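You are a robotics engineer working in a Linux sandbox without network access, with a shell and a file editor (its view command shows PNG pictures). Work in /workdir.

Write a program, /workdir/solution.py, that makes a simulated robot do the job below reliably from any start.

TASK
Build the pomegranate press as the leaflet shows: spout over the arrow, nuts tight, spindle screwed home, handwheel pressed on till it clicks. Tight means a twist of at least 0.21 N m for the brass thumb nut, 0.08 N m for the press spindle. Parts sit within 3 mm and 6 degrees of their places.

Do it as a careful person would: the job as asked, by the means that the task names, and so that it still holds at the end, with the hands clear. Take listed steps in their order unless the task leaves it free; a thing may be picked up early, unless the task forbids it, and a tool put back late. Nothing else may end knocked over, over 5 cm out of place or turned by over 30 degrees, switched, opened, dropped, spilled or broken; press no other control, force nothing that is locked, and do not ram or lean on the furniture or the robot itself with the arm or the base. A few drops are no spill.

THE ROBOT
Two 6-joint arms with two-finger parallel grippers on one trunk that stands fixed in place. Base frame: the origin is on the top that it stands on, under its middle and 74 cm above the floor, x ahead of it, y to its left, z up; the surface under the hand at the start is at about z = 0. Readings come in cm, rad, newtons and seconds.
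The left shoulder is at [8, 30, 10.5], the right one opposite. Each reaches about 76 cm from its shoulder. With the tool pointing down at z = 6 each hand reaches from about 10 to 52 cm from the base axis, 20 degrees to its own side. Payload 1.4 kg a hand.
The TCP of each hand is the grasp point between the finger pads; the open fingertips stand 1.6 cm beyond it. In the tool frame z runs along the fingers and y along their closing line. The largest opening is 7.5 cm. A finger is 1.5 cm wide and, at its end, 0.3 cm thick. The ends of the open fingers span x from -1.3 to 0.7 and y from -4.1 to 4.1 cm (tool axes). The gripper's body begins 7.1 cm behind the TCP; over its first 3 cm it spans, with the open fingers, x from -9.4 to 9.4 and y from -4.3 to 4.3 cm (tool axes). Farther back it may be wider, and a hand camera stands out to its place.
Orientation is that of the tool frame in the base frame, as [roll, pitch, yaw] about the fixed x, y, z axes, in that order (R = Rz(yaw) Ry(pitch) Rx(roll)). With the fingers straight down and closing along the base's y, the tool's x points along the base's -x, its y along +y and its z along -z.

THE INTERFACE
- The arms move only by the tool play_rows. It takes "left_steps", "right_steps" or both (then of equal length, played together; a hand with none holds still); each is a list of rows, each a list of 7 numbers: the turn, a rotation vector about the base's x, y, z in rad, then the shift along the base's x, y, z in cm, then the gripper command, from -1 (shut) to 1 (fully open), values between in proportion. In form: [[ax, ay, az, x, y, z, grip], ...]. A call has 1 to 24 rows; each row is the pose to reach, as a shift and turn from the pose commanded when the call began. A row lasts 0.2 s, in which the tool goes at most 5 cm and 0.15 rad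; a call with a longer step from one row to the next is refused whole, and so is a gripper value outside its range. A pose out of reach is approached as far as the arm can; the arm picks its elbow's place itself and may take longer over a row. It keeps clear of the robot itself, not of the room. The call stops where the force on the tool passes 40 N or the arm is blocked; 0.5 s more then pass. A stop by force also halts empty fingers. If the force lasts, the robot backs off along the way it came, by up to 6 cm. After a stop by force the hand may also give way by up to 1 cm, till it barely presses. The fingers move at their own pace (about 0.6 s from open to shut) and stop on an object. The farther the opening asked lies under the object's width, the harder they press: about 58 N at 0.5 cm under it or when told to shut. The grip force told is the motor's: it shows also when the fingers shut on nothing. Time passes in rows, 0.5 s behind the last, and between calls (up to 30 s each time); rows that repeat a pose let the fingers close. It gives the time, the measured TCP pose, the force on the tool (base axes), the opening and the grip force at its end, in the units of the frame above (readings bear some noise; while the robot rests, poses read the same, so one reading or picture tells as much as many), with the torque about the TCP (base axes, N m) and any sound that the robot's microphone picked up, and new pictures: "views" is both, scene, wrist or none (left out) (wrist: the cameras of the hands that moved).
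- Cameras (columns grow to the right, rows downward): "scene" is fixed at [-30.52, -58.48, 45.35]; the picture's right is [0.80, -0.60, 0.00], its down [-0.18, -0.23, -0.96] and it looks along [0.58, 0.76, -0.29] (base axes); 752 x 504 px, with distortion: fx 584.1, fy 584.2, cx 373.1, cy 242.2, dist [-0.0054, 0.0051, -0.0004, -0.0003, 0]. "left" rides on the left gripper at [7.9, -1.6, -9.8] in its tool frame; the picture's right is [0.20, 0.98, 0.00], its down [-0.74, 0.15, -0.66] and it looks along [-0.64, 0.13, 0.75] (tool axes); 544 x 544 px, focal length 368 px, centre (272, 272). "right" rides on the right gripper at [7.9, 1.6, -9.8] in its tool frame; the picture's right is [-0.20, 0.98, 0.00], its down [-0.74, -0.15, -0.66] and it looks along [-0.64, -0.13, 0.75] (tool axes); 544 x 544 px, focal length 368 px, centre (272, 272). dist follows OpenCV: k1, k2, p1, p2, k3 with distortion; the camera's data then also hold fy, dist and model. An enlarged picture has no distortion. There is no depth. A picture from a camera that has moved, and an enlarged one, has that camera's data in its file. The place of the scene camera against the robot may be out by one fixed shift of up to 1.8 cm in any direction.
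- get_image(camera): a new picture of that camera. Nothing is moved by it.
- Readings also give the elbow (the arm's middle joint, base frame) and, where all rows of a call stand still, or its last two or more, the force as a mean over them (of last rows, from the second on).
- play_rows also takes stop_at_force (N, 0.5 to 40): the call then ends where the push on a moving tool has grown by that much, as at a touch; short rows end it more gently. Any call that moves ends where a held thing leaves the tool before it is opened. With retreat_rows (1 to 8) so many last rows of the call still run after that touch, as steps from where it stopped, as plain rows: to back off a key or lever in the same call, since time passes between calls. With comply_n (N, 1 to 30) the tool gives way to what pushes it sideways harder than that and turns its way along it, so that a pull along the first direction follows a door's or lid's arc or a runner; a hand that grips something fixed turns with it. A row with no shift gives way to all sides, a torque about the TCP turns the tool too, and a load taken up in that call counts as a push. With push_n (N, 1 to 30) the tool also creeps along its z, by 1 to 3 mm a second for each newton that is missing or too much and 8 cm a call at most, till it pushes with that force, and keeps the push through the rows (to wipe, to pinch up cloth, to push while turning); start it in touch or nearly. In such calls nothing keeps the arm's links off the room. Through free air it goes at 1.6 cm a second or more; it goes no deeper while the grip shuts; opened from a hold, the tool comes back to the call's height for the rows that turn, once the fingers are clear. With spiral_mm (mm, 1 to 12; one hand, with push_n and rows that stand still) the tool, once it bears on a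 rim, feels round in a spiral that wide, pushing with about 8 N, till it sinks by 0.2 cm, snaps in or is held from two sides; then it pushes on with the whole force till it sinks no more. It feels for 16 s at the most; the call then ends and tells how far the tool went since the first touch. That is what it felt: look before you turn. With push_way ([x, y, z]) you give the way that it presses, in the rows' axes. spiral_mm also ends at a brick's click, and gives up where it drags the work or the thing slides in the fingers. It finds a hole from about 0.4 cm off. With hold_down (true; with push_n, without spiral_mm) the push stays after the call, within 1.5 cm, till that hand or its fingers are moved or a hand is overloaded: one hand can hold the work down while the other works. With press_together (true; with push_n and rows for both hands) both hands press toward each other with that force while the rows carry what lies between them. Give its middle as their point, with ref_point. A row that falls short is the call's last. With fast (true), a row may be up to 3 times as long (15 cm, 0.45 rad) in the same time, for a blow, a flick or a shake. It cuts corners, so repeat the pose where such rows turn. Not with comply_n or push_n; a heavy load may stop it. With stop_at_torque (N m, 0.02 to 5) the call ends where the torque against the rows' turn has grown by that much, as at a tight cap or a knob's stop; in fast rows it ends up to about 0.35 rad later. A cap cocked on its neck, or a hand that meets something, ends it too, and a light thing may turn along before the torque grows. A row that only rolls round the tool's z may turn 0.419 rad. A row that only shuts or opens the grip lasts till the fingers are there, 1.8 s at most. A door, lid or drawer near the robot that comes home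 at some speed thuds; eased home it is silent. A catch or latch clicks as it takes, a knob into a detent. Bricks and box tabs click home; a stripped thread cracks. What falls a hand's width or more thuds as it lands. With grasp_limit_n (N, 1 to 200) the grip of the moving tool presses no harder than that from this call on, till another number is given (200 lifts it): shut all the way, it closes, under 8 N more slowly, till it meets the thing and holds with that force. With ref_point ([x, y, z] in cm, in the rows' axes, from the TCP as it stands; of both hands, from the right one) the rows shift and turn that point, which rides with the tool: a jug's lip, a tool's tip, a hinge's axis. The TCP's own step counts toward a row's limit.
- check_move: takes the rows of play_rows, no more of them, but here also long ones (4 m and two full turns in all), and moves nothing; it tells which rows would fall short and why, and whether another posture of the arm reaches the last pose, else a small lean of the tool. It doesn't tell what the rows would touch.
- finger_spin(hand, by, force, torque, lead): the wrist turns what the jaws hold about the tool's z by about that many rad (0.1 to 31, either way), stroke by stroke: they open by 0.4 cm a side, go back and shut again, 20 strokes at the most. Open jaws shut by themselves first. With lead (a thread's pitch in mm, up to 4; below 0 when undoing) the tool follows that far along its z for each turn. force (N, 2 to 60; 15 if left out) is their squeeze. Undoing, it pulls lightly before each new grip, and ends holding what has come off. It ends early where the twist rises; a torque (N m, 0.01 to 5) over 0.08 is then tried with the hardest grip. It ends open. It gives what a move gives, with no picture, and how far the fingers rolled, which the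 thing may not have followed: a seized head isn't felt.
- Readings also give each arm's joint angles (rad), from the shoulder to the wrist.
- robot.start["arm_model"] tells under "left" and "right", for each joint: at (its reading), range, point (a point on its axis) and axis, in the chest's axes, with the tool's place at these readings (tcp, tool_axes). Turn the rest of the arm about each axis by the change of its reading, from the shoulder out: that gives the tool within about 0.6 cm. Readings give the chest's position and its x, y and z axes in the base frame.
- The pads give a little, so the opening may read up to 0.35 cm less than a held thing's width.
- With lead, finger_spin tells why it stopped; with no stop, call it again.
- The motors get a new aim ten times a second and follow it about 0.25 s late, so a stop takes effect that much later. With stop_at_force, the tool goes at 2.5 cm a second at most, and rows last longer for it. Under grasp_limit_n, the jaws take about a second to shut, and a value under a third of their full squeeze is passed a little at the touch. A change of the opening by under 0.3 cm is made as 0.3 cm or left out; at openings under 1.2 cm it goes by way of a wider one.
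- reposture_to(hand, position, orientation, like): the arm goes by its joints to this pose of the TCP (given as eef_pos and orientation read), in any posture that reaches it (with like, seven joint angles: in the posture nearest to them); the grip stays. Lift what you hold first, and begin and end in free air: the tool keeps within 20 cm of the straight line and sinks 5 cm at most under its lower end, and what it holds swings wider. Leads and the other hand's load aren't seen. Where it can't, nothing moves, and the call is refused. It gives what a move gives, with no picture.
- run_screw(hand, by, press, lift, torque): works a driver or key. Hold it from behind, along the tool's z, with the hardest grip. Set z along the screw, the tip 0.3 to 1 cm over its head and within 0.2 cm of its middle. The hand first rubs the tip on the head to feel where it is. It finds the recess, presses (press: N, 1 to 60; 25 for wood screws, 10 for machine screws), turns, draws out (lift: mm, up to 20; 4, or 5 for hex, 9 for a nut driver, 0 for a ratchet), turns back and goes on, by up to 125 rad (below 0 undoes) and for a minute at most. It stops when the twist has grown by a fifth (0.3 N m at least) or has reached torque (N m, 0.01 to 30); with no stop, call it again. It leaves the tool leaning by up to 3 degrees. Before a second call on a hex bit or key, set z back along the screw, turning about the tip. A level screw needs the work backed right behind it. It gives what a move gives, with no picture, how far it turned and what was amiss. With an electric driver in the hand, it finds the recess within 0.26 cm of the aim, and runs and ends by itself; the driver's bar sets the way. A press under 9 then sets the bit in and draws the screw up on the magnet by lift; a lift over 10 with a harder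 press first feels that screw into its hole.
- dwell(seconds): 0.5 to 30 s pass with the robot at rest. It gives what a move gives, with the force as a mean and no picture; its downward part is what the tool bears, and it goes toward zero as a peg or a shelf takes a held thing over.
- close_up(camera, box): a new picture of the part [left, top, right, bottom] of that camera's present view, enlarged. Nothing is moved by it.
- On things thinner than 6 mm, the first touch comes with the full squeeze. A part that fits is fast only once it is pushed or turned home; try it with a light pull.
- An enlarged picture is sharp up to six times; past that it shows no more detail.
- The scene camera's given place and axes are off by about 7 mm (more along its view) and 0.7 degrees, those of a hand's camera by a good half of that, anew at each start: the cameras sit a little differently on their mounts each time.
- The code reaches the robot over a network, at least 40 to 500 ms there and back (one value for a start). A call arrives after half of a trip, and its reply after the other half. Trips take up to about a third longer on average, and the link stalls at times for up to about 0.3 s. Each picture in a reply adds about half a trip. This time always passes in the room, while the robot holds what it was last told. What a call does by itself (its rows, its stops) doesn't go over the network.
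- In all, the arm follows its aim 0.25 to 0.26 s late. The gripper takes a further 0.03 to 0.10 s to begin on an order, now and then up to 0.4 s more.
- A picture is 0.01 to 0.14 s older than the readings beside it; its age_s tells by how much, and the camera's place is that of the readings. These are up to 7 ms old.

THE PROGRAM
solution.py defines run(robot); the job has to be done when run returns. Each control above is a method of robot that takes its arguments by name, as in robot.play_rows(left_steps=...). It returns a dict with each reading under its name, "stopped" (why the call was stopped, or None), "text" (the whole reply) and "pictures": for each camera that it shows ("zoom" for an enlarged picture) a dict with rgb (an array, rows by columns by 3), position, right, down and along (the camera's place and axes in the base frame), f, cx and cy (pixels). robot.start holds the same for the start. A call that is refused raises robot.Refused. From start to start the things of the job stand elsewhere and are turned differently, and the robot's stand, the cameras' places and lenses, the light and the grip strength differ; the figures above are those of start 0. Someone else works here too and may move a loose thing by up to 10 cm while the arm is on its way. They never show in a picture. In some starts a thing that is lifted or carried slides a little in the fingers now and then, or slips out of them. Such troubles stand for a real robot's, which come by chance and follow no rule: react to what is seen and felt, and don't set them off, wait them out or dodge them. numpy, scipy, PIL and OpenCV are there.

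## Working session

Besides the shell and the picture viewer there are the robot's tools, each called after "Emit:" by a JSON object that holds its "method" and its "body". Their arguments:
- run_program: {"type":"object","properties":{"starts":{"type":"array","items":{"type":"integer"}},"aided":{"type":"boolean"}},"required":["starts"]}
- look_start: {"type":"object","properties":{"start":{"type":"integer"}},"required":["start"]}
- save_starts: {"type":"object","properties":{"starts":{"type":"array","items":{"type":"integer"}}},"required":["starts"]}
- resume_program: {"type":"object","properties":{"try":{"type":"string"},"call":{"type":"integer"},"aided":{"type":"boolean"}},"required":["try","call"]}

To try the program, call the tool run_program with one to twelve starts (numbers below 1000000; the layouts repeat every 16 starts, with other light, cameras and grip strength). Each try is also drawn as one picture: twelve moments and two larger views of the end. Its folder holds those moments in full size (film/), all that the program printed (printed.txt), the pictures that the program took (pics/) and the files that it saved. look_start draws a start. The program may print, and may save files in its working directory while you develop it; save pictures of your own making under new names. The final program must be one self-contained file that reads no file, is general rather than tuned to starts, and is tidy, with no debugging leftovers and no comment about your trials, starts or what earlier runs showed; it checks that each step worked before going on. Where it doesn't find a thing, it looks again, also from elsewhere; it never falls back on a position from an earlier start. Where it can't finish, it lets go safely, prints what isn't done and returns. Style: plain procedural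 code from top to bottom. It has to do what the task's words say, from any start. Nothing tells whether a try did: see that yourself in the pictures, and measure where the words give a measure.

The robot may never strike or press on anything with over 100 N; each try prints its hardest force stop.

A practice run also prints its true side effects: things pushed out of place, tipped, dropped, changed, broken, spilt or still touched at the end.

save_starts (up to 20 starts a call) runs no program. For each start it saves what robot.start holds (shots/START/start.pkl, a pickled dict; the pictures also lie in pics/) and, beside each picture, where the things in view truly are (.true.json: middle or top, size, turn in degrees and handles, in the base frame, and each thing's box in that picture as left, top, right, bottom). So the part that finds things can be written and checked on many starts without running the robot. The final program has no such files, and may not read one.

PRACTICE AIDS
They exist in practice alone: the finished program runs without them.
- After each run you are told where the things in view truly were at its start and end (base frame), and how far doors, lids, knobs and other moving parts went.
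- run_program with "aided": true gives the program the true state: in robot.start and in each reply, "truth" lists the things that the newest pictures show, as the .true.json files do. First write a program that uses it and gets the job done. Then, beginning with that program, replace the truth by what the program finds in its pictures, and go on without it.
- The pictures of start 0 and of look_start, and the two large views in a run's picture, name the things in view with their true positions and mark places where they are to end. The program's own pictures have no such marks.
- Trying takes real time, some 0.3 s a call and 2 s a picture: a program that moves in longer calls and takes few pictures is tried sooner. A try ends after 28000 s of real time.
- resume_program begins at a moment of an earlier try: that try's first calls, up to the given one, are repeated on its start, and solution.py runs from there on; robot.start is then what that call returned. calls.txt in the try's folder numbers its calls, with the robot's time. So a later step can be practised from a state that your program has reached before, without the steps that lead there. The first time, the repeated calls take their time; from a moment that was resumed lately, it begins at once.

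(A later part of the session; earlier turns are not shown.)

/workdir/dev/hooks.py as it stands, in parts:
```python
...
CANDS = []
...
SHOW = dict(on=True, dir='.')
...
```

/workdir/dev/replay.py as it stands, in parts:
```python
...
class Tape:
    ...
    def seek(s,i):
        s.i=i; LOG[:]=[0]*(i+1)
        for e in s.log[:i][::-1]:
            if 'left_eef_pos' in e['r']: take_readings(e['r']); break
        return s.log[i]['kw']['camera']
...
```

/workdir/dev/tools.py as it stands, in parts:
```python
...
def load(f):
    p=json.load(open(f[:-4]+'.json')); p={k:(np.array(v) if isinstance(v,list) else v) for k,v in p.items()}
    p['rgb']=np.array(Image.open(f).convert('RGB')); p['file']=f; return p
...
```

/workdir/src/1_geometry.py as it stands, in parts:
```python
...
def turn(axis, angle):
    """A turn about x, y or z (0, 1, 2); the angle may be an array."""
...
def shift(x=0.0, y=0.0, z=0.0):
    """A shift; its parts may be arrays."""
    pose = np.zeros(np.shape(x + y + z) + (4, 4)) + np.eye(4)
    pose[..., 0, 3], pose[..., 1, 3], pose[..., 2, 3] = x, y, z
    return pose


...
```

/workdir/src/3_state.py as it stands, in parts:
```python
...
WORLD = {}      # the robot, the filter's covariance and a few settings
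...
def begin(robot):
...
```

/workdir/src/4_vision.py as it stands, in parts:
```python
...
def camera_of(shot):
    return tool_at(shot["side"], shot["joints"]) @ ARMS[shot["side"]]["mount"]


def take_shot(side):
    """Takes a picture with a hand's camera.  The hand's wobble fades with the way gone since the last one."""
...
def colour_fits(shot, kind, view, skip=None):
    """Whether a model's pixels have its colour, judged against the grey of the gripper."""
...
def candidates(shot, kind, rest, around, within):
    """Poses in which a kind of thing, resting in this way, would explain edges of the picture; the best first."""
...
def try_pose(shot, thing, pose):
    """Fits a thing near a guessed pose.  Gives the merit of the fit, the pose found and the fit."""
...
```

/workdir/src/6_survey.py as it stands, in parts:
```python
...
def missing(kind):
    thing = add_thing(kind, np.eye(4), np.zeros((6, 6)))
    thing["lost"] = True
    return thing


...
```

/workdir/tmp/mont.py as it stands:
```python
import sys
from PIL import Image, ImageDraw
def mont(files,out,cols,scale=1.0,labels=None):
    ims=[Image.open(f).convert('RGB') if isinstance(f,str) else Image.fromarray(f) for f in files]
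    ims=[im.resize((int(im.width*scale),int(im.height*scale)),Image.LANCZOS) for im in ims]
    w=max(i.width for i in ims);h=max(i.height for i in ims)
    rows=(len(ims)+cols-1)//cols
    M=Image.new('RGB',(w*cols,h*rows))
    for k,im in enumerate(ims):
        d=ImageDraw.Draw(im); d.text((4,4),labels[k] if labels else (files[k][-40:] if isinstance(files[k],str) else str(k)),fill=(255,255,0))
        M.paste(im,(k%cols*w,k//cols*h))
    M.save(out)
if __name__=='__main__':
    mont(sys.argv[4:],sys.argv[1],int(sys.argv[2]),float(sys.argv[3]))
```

```bash
cd /workdir; cat dev/hooks.py dev/replay.py dev/fake.py dev/mk.py dev/e6.py dev/truth.py; ls runs runs/011_start32 runs/011_start32/pics | head -120
```

```text
import pickle, time, traceback, copy
LOG = []
NOTES = []
CANDS = []
def note(*a):
    with np.printoptions(precision=2, suppress=True, linewidth=200):
        NOTES.append('%d: ' % len(LOG) + ' '.join(('%.2f' % x if isinstance(x, (float, np.floating)) else str(x)) for x in a))
class Spy:
    def __init__(s, robot): s.r = robot; s.start = robot.start; s.Refused = robot.Refused
    def __getattr__(s, name):
        def f(**kw):
            r = getattr(s.r, name)(**kw)
            LOG.append(dict(name=name, kw=kw, r={k: (v if k != 'pictures' else {a: {c: d for c, d in b.items() if c != 'rgb'} for a, b in v.items()}) for k, v in r.items() if k != 'text' or r.get('stopped')}))
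            if r.get('stopped'): note('STOP', name, r['stopped'])
            return r
        return f
def hooked(inner):
    def run(robot):
        t0 = time.process_time()
        try: inner(Spy(robot))
        except Exception: print(traceback.format_exc()[-700:]); NOTES.append(traceback.format_exc())
        print('calls', len(LOG), 'cpu %.0f' % (time.process_time() - t0))
        pickle.dump(dict(log=LOG, start={k: (v if k != 'pictures' else {a: {c: d for c, d in b.items() if c != 'rgb'} for a, b in v.items()}) for k, v in robot.start.items()}), open('log.pkl', 'wb'))
        open('notes.txt', 'w').write('\n'.join(NOTES) + '\n')
    return run
SHOW = dict(on=True, dir='.')
def show(shot, name=None):
    note('fits', ' '.join('%s%s:%.2f/%d/%.1f' % ('' if t else '!', k[:5], f['share'], f['count'], f['surprise']) for k, t, f in shot.get('fits', [])))
    if not SHOW['on']: return
    im = cv2.resize(shot['colours'].clip(0, 255).astype(np.uint8)[..., ::-1], None, fx=1.5, fy=1.5, interpolation=cv2.INTER_CUBIC)
    for k, t, f in shot.get('fits', []):
        for (u, v), g in zip(f['pixels'], f['there']):
            cv2.circle(im, (int(((u + .5) * 1.5 - .5) * 16), int(((v + .5) * 1.5 - .5) * 16)), 14, ((0, 255, 0) if t else (0, 255, 255)) if g > 0.5 else ((255, 160, 0) if t else (255, 0, 255)), -1, cv2.LINE_AA, 4)
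    cv2.imwrite('%s/v%04d.jpg' % (SHOW['dir'], len(LOG)), im, [cv2.IMWRITE_JPEG_QUALITY, 88])
"""offline access to the pictures of a run"""
import pickle,glob,sys,os,time,numpy as np
from PIL import Image
sys.path.insert(0,'/workdir/tmp'); from mont import mont
exec(''.join(open(f).read() for f in sorted(glob.glob('/workdir/src/[0-9]*.py')))+open('/workdir/dev/hooks.py').read())
np.set_printoptions(precision=2,suppress=True,linewidth=200)
class Tape:
    Refused=RuntimeError
    def __init__(s,run):
        d=pickle.load(open(f'/workdir/runs/{run}/log.pkl','rb')); s.start=d['start']; s.log=d['log']; s.run=run
        files=[f for f in sorted(glob.glob(f'/workdir/runs/{run}/pics/*.png')) if '/000_' not in f]
        s.shots=[i for i,e in enumerate(s.log) if e['r'].get('pictures')]; s.files=dict(zip(s.shots,files))
    def seek(s,i):
        s.i=i; LOG[:]=[0]*(i+1)
        for e in s.log[:i][::-1]:
            if 'left_eef_pos' in e['r']: take_readings(e['r']); break
        return s.log[i]['kw']['camera']
    def get_image(s,camera):
        r=s.log[s.i]['r']; k=list(r['pictures'])[0]
        return dict(pictures={camera:dict(r['pictures'][k],rgb=np.array(Image.open(s.files[s.i]).convert('RGB')))})
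view_bank=lambda side: None
"""kinematic stand-in for the robot, to test planning offline"""
import pickle,numpy as np,sys
src=open('/workdir/solution.py').read(); G={}; exec(compile(src,'solution.py','exec'),G); globals().update(G)
np.set_printoptions(precision=2,suppress=True,linewidth=200)
class Fake:
    Refused=RuntimeError
    def __init__(s,st):
        s.start=pickle.load(open(f'/workdir/shots/{st%16}/start.pkl','rb')); s.T={k:read_pose(s.start,k) for k in SIDES}; s.w={k:7.5 for k in SIDES}; s.n=0
    def reply(s):
        r=dict(stopped=None)
        for k,T in s.T.items():
            r[k+'_eef_pos']=T[:3,3].copy(); r[k+'_orientation']=Rotation.from_matrix(T[:3,:3]).as_euler('xyz'); r[k+'_gripper_width']=s.w[k]
        return r
    def play_rows(s,**kw):
        for k in SIDES:
            if k+'_steps' in kw:
                a=kw[k+'_steps'][-1]; s.n+=len(kw[k+'_steps']); T=s.T[k].copy(); T[:3,:3]=Rotation.from_rotvec(a[:3]).as_matrix()@T[:3,:3]; T[:3,3]+=a[3:6]; s.T[k]=T; s.w[k]=(a[6]+1)*3.75
        return s.reply()
    def reposture_to(s,**kw): return s.reply()
    def get_image(s,camera): return dict(stopped=None)
if __name__=='__main__':
    import os; os.chdir('/workdir/tmp'); f=Fake(0); run(f); print(open('notes.txt').read(),f.n)
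"""mk.py MAIN [final]: concatenates src/*.py (+dev hooks) into solution.py"""
import sys,glob
parts=[open(f).read() for f in sorted(glob.glob('/workdir/src/[0-9]*.py'))]
text=''.join(parts)
if sys.argv[1]=='final':
    text=''.join(l for l in text.splitlines(True) if '#DBG' not in l)
else:
    text+='\n'+open('/workdir/dev/hooks.py').read()+'\n'
    if sys.argv[1]!='dev': text+=open(sys.argv[1]).read()
    text+='\nrun = hooked(run)\n'
open('/workdir/solution.py','w').write(text); compile(text,'solution.py','exec'); print(len(text.splitlines()),'lines')
def dump(name='state.pkl'):
    pickle.dump(dict(THINGS=THINGS, ARMS={s:{k:v for k,v in a.items() if k!='views'} for s,a in ARMS.items()}, WORLD={k:v for k,v in WORLD.items() if k!='robot'}), open(name,'wb'))
def run(robot):
    begin(robot)
    try: survey()
    finally:
        dump()
        print('; '.join('%s%s %.1f %.1f %.1f a%.0f%s'%('LOST ' if t['lost'] else '',t['kind'],*middle_of(t['kind'],t['pose']),np.degrees(np.arctan2(t['pose'][1,0],t['pose'][0,0])),' L' if t['pose'][2,2]<0.9 else '') for t in THINGS if t['kind'] not in('stave','washer','room')), 'pics', sum(e['name']=='get_image' for e in LOG), WORLD['decoys'])
import pickle,glob,json,numpy as np
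NAME={'juice pan':'pan','basket floor':'floor','oak stave':'stave','basket hoop':'hoop','pressing plunger':'plunger','crossbar':'bar','washer':'washer','brass thumb nut':'nut','press spindle':'spindle','handwheel':'wheel','parts board':'block','stave block':'rack','press base':'base'}
def layout_truth():
    L={k:[] for k in range(16)}
    def add(k,t):
        n=NAME.get(t['name'],t['name']); p=np.array([v for a,v in t.items() if a.startswith(('middle','top','centre'))][0])
        if not any(m==n and np.linalg.norm(p-q)<1.5 for m,q,_ in L[k]): L[k].append((n,p,t))
    for run in sorted(glob.glob('/workdir/runs/0(08|10)_*'.replace('(08|10)','[01][08]'))):
        k=int(run.split('start')[1])%16; d=pickle.load(open(run+'/log.pkl','rb'))
        for r in [d['start']]+[e['r'] for e in d['log']]:
            for t in r.get('truth') or []: add(k,t)
    for k in range(16):
        for f in glob.glob(f'/workdir/shots/{k}/pics/*.true.json'):
            j=json.load(open(f))
            for t in (j if isinstance(j,list) else j.get('things',[])): add(k,t)
    return L
if __name__=='__main__':
    L=layout_truth(); pickle.dump(L,open('/workdir/dev/layouts.pkl','wb')); print(L[0][0][2])
    for k in L: print(k,'; '.join('%s %s'%(n,p.tolist()) for n,p,t in L[k] if n in('nut','spindle','wheel','block','base') or n not in NAME.values()))
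runs:
002_start1
003_start9
004_start10
004_start8
005_start1
005_start10
006_start10
007_start10
007_start20
007_start25
007_start3
008_start0
008_start2
008_start8
009_start0
010_start17
010_start19
010_start21
010_start22
010_start23
010_start25
010_start26
010_start27
010_start28
010_start29
010_start30
010_start31
011_start32
011_start34
011_start40

runs/011_start32:
calls.txt
film
film.png
log.pkl
notes.txt
pics
printed.txt
solution.py
state.pkl
v0009.jpg
v0011.jpg
v0013.jpg
v0015.jpg
v0017.jpg
v0020.jpg
v0023.jpg
v0026.jpg
v0028.jpg
v0031.jpg
v0034.jpg
v0036.jpg
v0039.jpg
v0041.jpg
v0043.jpg

runs/011_start32/pics:
000_left.json
000_left.png
000_right.json
000_right.png
000_scene.json
000_scene.png
001_left.json
001_left.png
004_right.json
004_right.png
011_left.json
011_left.png
013_left.json
013_left.png
016_left.json
016_left.png
018_left.json
018_left.png
021_right.json
021_right.png
025_right.json
025_right.png
029_left.json
029_left.png
033_left.json
033_left.png
036_right.json
036_right.png
040_right.json
040_right.png
044_left.json
044_left.png
047_left.json
047_left.png
051_left.json
051_left.png
054_left.json
054_left.png
056_right.json
056_right.png
```

```bash
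cd /workdir; cat runs/011_start32/notes.txt | head -60; python tmp/mont.py tmp/m.jpg 4 0.45 runs/011_start32/v00{09,11,13,15,17,20,23,26,28,31,34,36}.jpg
```

```text
1: fingers left 0.99 1.54
4: fingers right 1.00 1.54
9: fingers left 0.98 0.69
9: fits 
11: fingers left 0.94 0.52
11: fits 
13: fingers left 0.95 1.01
13: fits 
15: fingers left 0.94 0.58
15: fits 
17: fingers right 0.97 0.55
17: fits 
20: fingers right 0.94 1.84
20: fits 
23: fingers left 0.99 0.46
23: fits 
26: fits 
28: fingers right 1.00 0.76
28: fits 
31: fingers right 1.00 0.42
31: fits 
34: fits 
34: detect base 0.80 [29.93 28.17  0.  ]
34: fits base:0.81/231/1.3
36: fits 
39: fits 
41: fits 
43: fingers right 1.00 0.52
43: fits 
Traceback (most recent call last):
  File "solution.py", line 1255, in run
    try: inner(Spy(robot))
         ~~~~~^^^^^^^^^^^^
  File "solution.py", line 1275, in run
    try: survey()
         ~~~~~~^^
  File "solution.py", line 1222, in survey
    base = find_base()
  File "solution.py", line 1207, in find_base
    raise Trouble("the base of the press is not to be found")
<run_path>.Trouble: the base of the press is not to be found
```

View /workdir/start0/pics/000_scene.png

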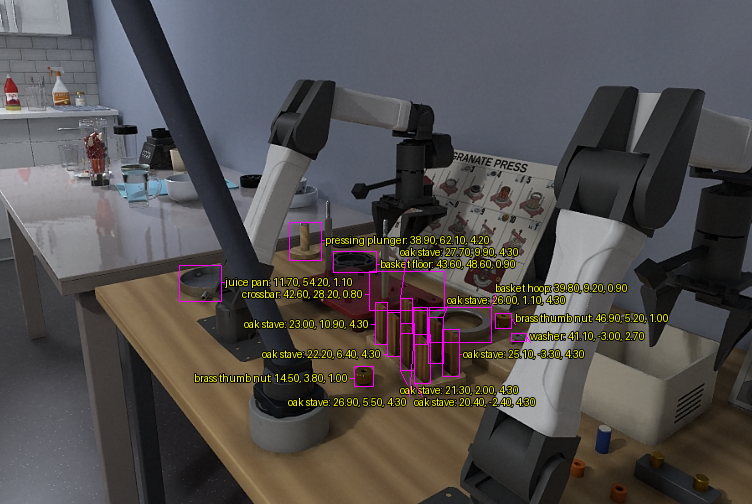

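View /workdir/tmp/m.jpg

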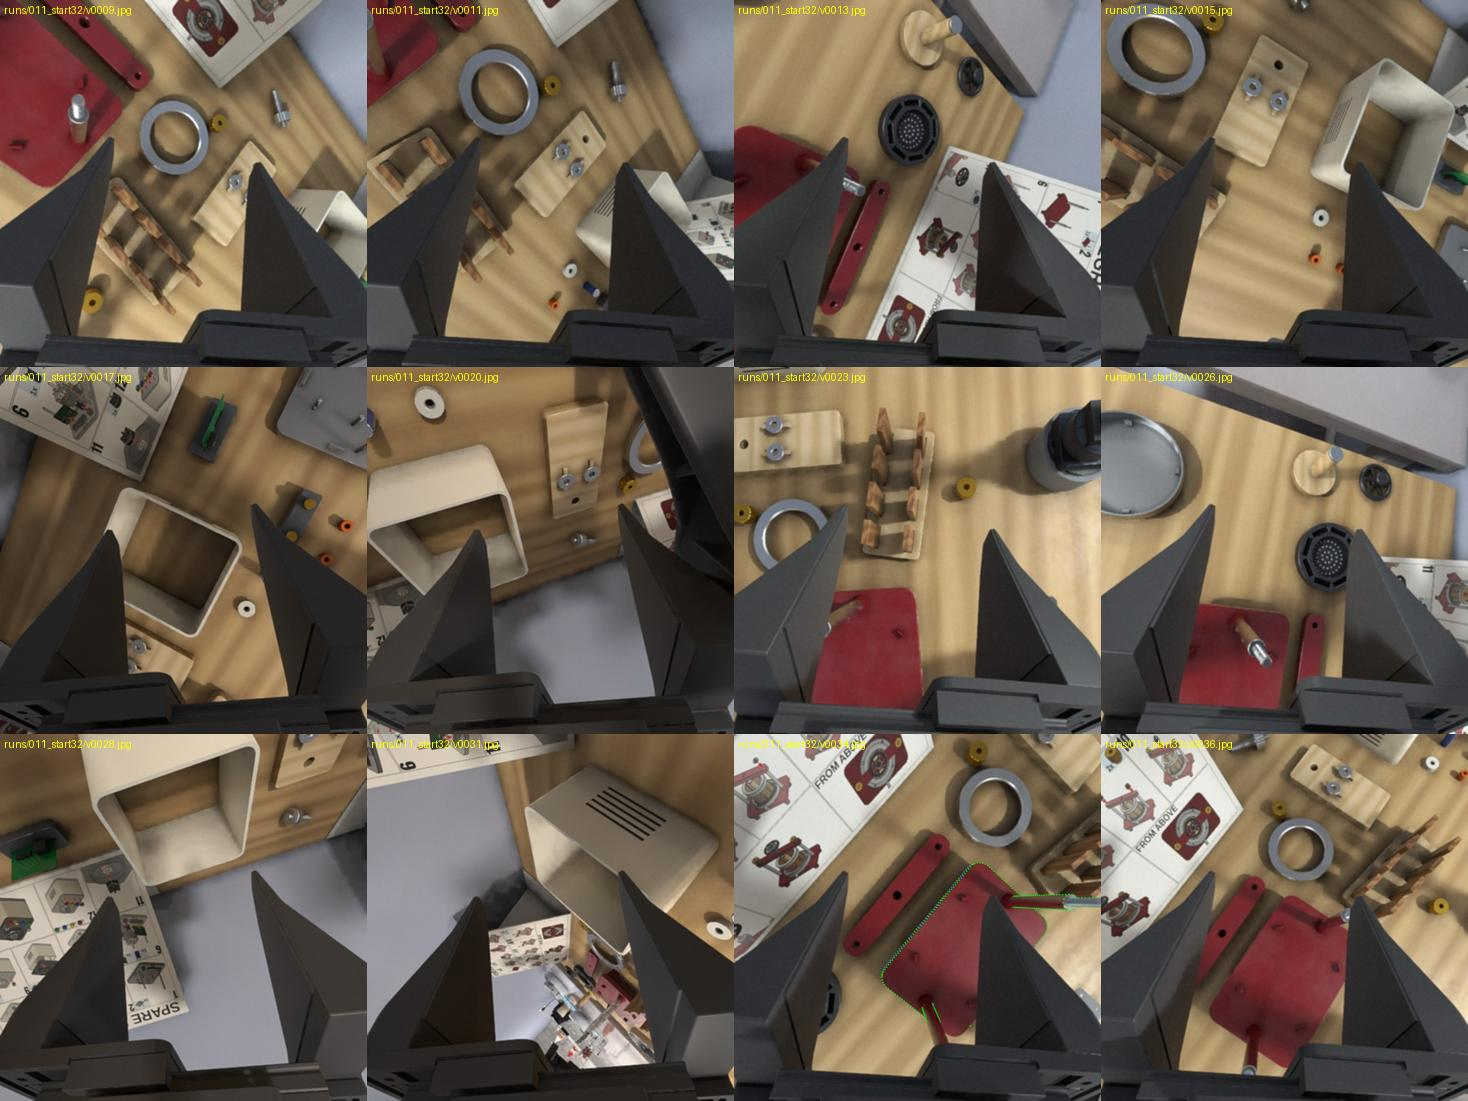

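```bash
cd /workdir; cat > tmp/l.py <<'E'
import pickle,sys,numpy as np
np.set_printoptions(precision=2,suppress=True,linewidth=200)
d=pickle.load(open(f'runs/{sys.argv[1]}/log.pkl','rb'))
a,b=(int(sys.argv[2]),int(sys.argv[3])) if len(sys.argv)>2 else (0,9999)
for i,e in enumerate(d['log']):
    if not a<=i+1<=b: continue
    r=e['r']; s='left' if ('left_steps' in e['kw'] or e['kw'].get('hand')=='left' or e['kw'].get('camera')=='left') else 'right'
    if 'left_eef_pos' in r: print(i+1,e['name'][:6],s[0],len(e['kw'].get(s+'_steps',[])),'t%.0f'%r['t'],np.array(r[s+'_eef_pos']),np.delete(r[s+'_joint angles'],2),'F',np.array(r[s+'_force']),'w%.2f'%r[s+'_gripper_width'],r.get('stopped') or '',r.get('sound') or '')
    else:
        for k,p in r['pictures'].items(): print(i+1,'   img',k,np.array(p['position']),np.array(p['along']))
E
python tmp/l.py 011_start32 1 43
```

```text
1    img left [32.11 28.05 21.45] [ 0.63  0.13 -0.77]
2 play_r l 9 t3 [36.06 29.41 28.89] [ 0.02 -0.04  1.23  1.41  1.58  0.02] F [-1.8  1.4 -4.8] w7.50  
3 repost l 0 t4 [36.08 29.44 28.88] [ 0.02 -0.04  1.23  1.41  1.58  0.02] F [-0.3 -0.4 -0.3] w7.50  
4    img right [ 31.94 -27.87  22.4 ] [ 0.61 -0.13 -0.78]
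5 play_r r 9 t7 [ 36.12 -29.47  28.89] [ 0.02 -0.05  1.24  1.4   1.58  0.02] F [-2.3  0.1 -7.1] w7.50  
6 repost r 0 t8 [ 36.14 -29.47  28.93] [ 0.02 -0.05  1.24  1.4   1.58  0.02] F [0.4 0.  0.1] w7.50  
7 play_r r 9 t10 [ 23.22 -40.53  35.48] [-0.54 -0.6   1.49  1.26  1.58  0.  ] F [2.1 2.7 3. ] w7.50  
8 play_r l 22 t16 [29.   12.04 26.4 ] [ 1.19 -0.09  1.67  1.43  2.35 -1.3 ] F [ 1.1 -1.5  1.2] w7.50  
9    img left [25.4  16.41 37.67] [ 0.27 -0.35 -0.9 ]
10 play_r l 4 t18 [29.28  6.63 25.67] [ 1.23  0.07  1.51  1.38  2.31 -1.15] F [-0.5  2.  -0.9] w7.50  
11    img left [25.43 12.62 36.12] [ 0.29 -0.48 -0.83]
12 play_r l 13 t23 [29.18 39.34 26.  ] [ 0.22 -0.2   1.75  1.46  2.35 -0.88] F [ 0.2 -1.9  1.3] w7.50  
13    img left [21.11 37.88 35.48] [ 0.66  0.1  -0.75]
14 play_r l 16 t28 [28.26 -5.73 25.15] [ 1.37  0.45  1.07  1.47  2.32 -1.44] F [ 0.9  7.1 -3.8] w7.50  
15    img left [26.31 -1.41 36.86] [ 0.13 -0.34 -0.93]
16 play_r r 24 t34 [ 39.12 -30.07  26.46] [ 0.39  0.02  1.47  1.49  2.15 -1.81] F [-3.4 -1.7 -2.3] w7.50  
17    img right [ 37.89 -31.95  38.89] [ 0.08  0.18 -0.98]
18 play_r r 24 t40 [ 28.24 -16.43  21.81] [ 0.33 -0.1   1.57  1.39  1.31  0.3 ] F [ 2.3 -2.9  0.8] w7.46  
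19 play_r r 11 t41 [ 28.24 -16.43  21.81] [ 0.33 -0.1   1.57  1.39  1.31  0.3 ] F [ 2.  -2.5  1. ] w7.46  
20    img right [ 18.71 -18.32  29.9 ] [ 0.77  0.15 -0.62]
21 play_r l 24 t48 [21.11 11.31 26.23] [ 0.56 -0.19  1.5   1.48  1.13  0.18] F [ 4.1 -0.9  5. ] w7.50  
22 play_r l 16 t52 [21.5  13.13 24.55] [ 0.14 -0.41  1.96  1.47  0.83  1.54] F [ 2.7 -0.5  3.1] w7.50  
23    img left [21.63 14.1  37.12] [-0.01 -0.03 -1.  ]
24 play_r l 24 t60 [22.82 36.05 25.72] [ 0.01 -0.54  1.74  1.44  1.81 -0.53] F [ 0.7 -3.1  3.1] w7.50  
25 play_r l 12 t63 [27.7  45.15 26.87] [ 0.01 -0.26  1.84  1.42  2.43 -1.46] F [-1.2 -0.4  1.5] w7.50  
26    img left [23.54 42.97 38.5 ] [ 0.34  0.16 -0.93]
27 play_r r 22 t69 [ 31.86 -25.5   20.78] [ 0.07 -0.29  1.78  1.14  1.44  0.16] F [-1.3  1.  -2.5] w7.50  
28    img right [ 20.29 -24.56  25.92] [ 0.92 -0.07 -0.38]
29 play_r r 24 t74 [ 37.25 -36.08  16.72] [-0.43 -0.43  2.26  0.69  0.87 -2.04] F [-2.6  5.6 -4.7] w7.50  
30 play_r r 11 t75 [ 37.3  -36.02  16.7 ] [-0.43 -0.43  2.26  0.69  0.88 -2.04] F [-1.7  1.6 -2.4] w7.50  
31    img right [ 32.42 -47.13  19.95] [ 0.37  0.9  -0.24]
32 play_r l 24 t83 [31.87 33.81 26.4 ] [-0.24 -0.15  1.42  1.44  1.53  0.46] F [-0.9 -0.9 -0.7] w7.50  
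33 play_r l 15 t87 [41.78 29.46 25.33] [-0.36  0.11  1.44  1.44  0.95  1.86] F [3.1 1.4 3.1] w7.50  
34    img left [43.66 30.19 37.77] [-0.16 -0.02 -0.99]
35 play_r l 6 t90 [35.52 24.84 29.49] [-0.35 -0.15  1.63  1.46  0.75  1.77] F [2.7 1.6 2.2] w7.50  
36    img left [35.61 27.23 41.93] [-0.02 -0.16 -0.99]
37 play_r l 24 t97 [33.67 34.3  25.62] [ 0.01 -0.02  1.33  1.48  1.8  -0.21] F [1.6 1.  3.6] w7.50  
38 play_r l 12 t100 [38.05 40.2  27.05] [ 0.14  0.12  1.42  1.46  2.36 -1.19] F [-1.9  1.   0. ] w7.50  
39    img left [31.86 38.98 37.91] [ 0.5   0.08 -0.86]
40 play_r l 16 t105 [28.2  -5.88 25.21] [ 1.37  0.45  1.06  1.48  2.32 -1.44] F [ 0.9  9.5 -4.8] w7.50  
41    img left [26.31 -1.54 36.95] [ 0.13 -0.34 -0.93]
42 play_r r 19 t108 [ 36.68 -40.24  11.24] [-0.85 -0.07  2.63 -0.25  0.04 -1.62] F [-0.2 -1.1  6. ] w7.50  
43    img right [ 32.2  -50.38   5.23] [0.34 0.8  0.5 ]
```

```bash
cd /workdir; sed -n 17,21p runs/011_start32/calls.txt | cut -c1-400; python - <<'E'
import pickle,numpy as np
np.set_printoptions(precision=2,suppress=True,linewidth=200)
d=pickle.load(open('runs/011_start32/log.pkl','rb'))
print(d['log'][17]['r'].keys())
for i in (17,18):
    print(np.array(d['log'][i]['kw']['right_steps'])[::2])
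print({k:v for k,v in d['log'][17]['r'].items() if k not in('truth',)})
E
grep -l "short" runs/*/printed.txt | head
```

```text
17 34.5 s get_image
18 40.3 s play_rows
19 41.1 s play_rows
20 41.3 s get_image
21 48.5 s play_rows
dict_keys(['stopped', 't', 'left_eef_pos', 'left_orientation', 'left_force', 'left_ft_torque', 'left_gripper_width', 'left_grip_force', 'left_joint angles', 'left_elbow', 'right_eef_pos', 'right_orientation', 'right_force', 'right_ft_torque', 'right_gripper_width', 'right_grip_force', 'right_joint angles', 'right_elbow', 'right hand out of reach, approached as far as the arm can', "right joints allow a turn about the tool's z of", 'chest position', 'chest axes', 'truth', 'pictures'])
[[  0.07  -0.03  -0.06  -0.53   0.04  -0.3    1.  ]
 [  0.23  -0.1   -0.24  -1.73   0.36  -1.4    1.  ]
 [  0.39  -0.15  -0.43  -2.98   1.24  -2.5    1.  ]
 [  0.54  -0.18  -0.63  -4.28   2.43  -3.52   1.  ]
 [  0.68  -0.2   -0.84  -5.58   3.94  -4.38   1.  ]
 [  0.8   -0.19  -1.05  -6.85   5.73  -5.     1.  ]
 [  0.92  -0.17  -1.28  -8.05   7.75  -5.31   1.  ]
 [  1.01  -0.13  -1.51  -9.17   9.93  -5.26   1.  ]
 [  1.07  -0.08  -1.75 -10.16  12.18  -4.82   1.  ]
 [  1.11  -0.    -2.   -11.01  14.41  -3.99   1.  ]
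 [  1.11   0.08  -2.21 -11.58  16.14  -3.03   1.  ]
 [  1.07   0.11  -2.29 -12.29  16.91  -2.82   1.  ]]
[[ 0.04  0.08 -0.07 -0.55  0.74  0.25  1.  ]
 [ 0.1   0.25 -0.21 -1.48  2.1   0.85  1.  ]
 [ 0.15  0.42 -0.35 -2.2   3.28  1.5   1.  ]
 [ 0.19  0.6  -0.49 -2.72  4.28  2.16  1.  ]
 [ 0.21  0.78 -0.62 -3.07  5.09  2.76  1.  ]
 [ 0.21  0.86 -0.67 -3.17  5.4   3.    1.  ]]
{'stopped': None, 't': 40.3, 'left_eef_pos': [28.18, -5.32, 25.25], 'left_orientation': [2.838, -0.719, 0.511], 'left_force': [-0.8, 4.8, -0.4], 'left_ft_torque': [-0.35, 0.06, -0.22], 'left_gripper_width': 7.48, 'left_grip_force': 0.1, 'left_joint angles': [1.368, 0.445, 0.0, 1.072, 1.494, 2.334, -1.429], 'left_elbow': [8.7, 16.89, 34.28], 'right_eef_pos': [28.24, -16.43, 21.81], 'right_orientation': [2.808, 0.19, -3.109], 'right_force': [2.3, -2.9, 0.8], 'right_ft_torque': [0.16, -0.02, 0.19], 'right_gripper_width': 7.46, 'right_grip_force': 0.1, 'right_joint angles': [0.332, -0.101, 0.0, 1.573, 1.391, 1.307, 0.304], 'right_elbow': [5.31, -30.2, 36.8], 'right hand out of reach, approached as far as the arm can': 'row 20 (row 20: the arm would meet the other arm; short by 0.7 cm and 0.07 rad)', "right joints allow a turn about the tool's z of": [0.0, -2.618], 'chest position': [-0.02, -0.02, 10.51], 'chest axes': [[1.0, 0.0, 0.0], [0.0, 1.0, 0.0], [0.0, 0.0, 1.0]], 'pictures': {}}
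runs/004_start10/printed.txt
runs/004_start8/printed.txt
```

```bash
cd /workdir; cat > tmp/tb.py <<'E'
exec(open('/workdir/dev/replay.py').read())
SHOW['on']=False
run=sys.argv[1]; T=Tape(run); begin(T); base=missing('base')
for i in T.shots:
    side=T.seek(i); shot=take_shot(side); CANDS.clear()
    cam=inv(camera_of(shot)); t0=time.time()
    c=candidates(shot,'base',np.eye(4),np.zeros(2),200)
    tru=np.array([float(a) for a in sys.argv[2:4]])
    near=[(k,p[:2,3],int(np.degrees(np.arctan2(p[1,0],p[0,0]))),colour_fits(shot,'base',cam@p),WORLD.get('colour')) for k,p in enumerate(c) if norm(p[:2,3]-tru)<3]
    m=try_pose(shot,base,shift(*tru)@turn(2,np.pi/2))
    print(i+1,len(c),near[:2],'| true pose merit %.2f'%m[0], m[2] and ('share %.2f count %d'%(m[2]['share'],m[2]['count'])),WORLD.get('colour'),'%.1fs'%(time.time()-t0))
E
python tmp/tb.py 011_start32 30 28
```

```text
1 0 [] | true pose merit 0.80 share 1.00 count 150 [ 0.84 -0.12 -0.37] 1.1s
4 2 [] | true pose merit 0.00 None [ 0.84 -0.12 -0.37] 0.9s
9 40 [(6, array([29.98, 27.57]), 87, np.True_, array([0.6 , 0.02, 0.11], dtype=float32)), (28, array([28.57, 27.57]), 96, np.True_, array([0.58, 0.02, 0.11], dtype=float32))] | true pose merit 0.00 share 0.97 count 174 [0.43 0.02 0.33] 0.7s
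11 40 [] | true pose merit 0.00 share 0.85 count 72 [0.49 0.27 0.18] 0.7s
13 40 [] | true pose merit 0.71 share 0.96 count 83 [ 0.7  -0.04 -0.39] 0.7s
15 40 [] | true pose merit 0.00 None [ 0.7  -0.04 -0.39] 0.7s
17 40 [] | true pose merit 0.00 None [ 0.7  -0.04 -0.39] 0.7s
20 40 [] | true pose merit 0.00 None [ 0.7  -0.04 -0.39] 0.8s
23 40 [] | true pose merit 0.00 share 0.87 count 76 [ 0.35  0.13 -0.05] 0.7s
26 40 [(26, array([30.5, 29.5]), 97, np.False_, array([0.29, 0.13, 0.01], dtype=float32))] | true pose merit 0.00 share 0.80 count 90 [0.21 0.1  0.21] 0.8s
28 40 [] | true pose merit 0.00 None [0.21 0.1  0.21] 0.7s
31 40 [] | true pose merit 0.00 share 0.81 count 44 [0.35 0.03 0.65] 0.9s
34 40 [(0, array([29.93, 28.17]), 95, np.True_, array([ 0.73,  0.  , -0.18], dtype=float32)), (10, array([31.21, 25.49]), 73, np.True_, array([ 0.65,  0.  , -0.04], dtype=float32))] | true pose merit 0.78 share 0.79 count 184 [ 0.79 -0.01 -0.23] 0.9s
36 40 [] | true pose merit 0.79 share 0.93 count 113 [ 0.87 -0.04 -0.41] 1.0s
39 40 [] | true pose merit 0.00 share 0.73 count 93 [-0.02 -0.02  0.34] 0.7s
41 40 [] | true pose merit 0.00 None [-0.02 -0.02  0.34] 0.8s
43 7 [] | true pose merit 0.00 share 0.55 count 41 [-0.01 -0.03  1.17] 6.1s
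```

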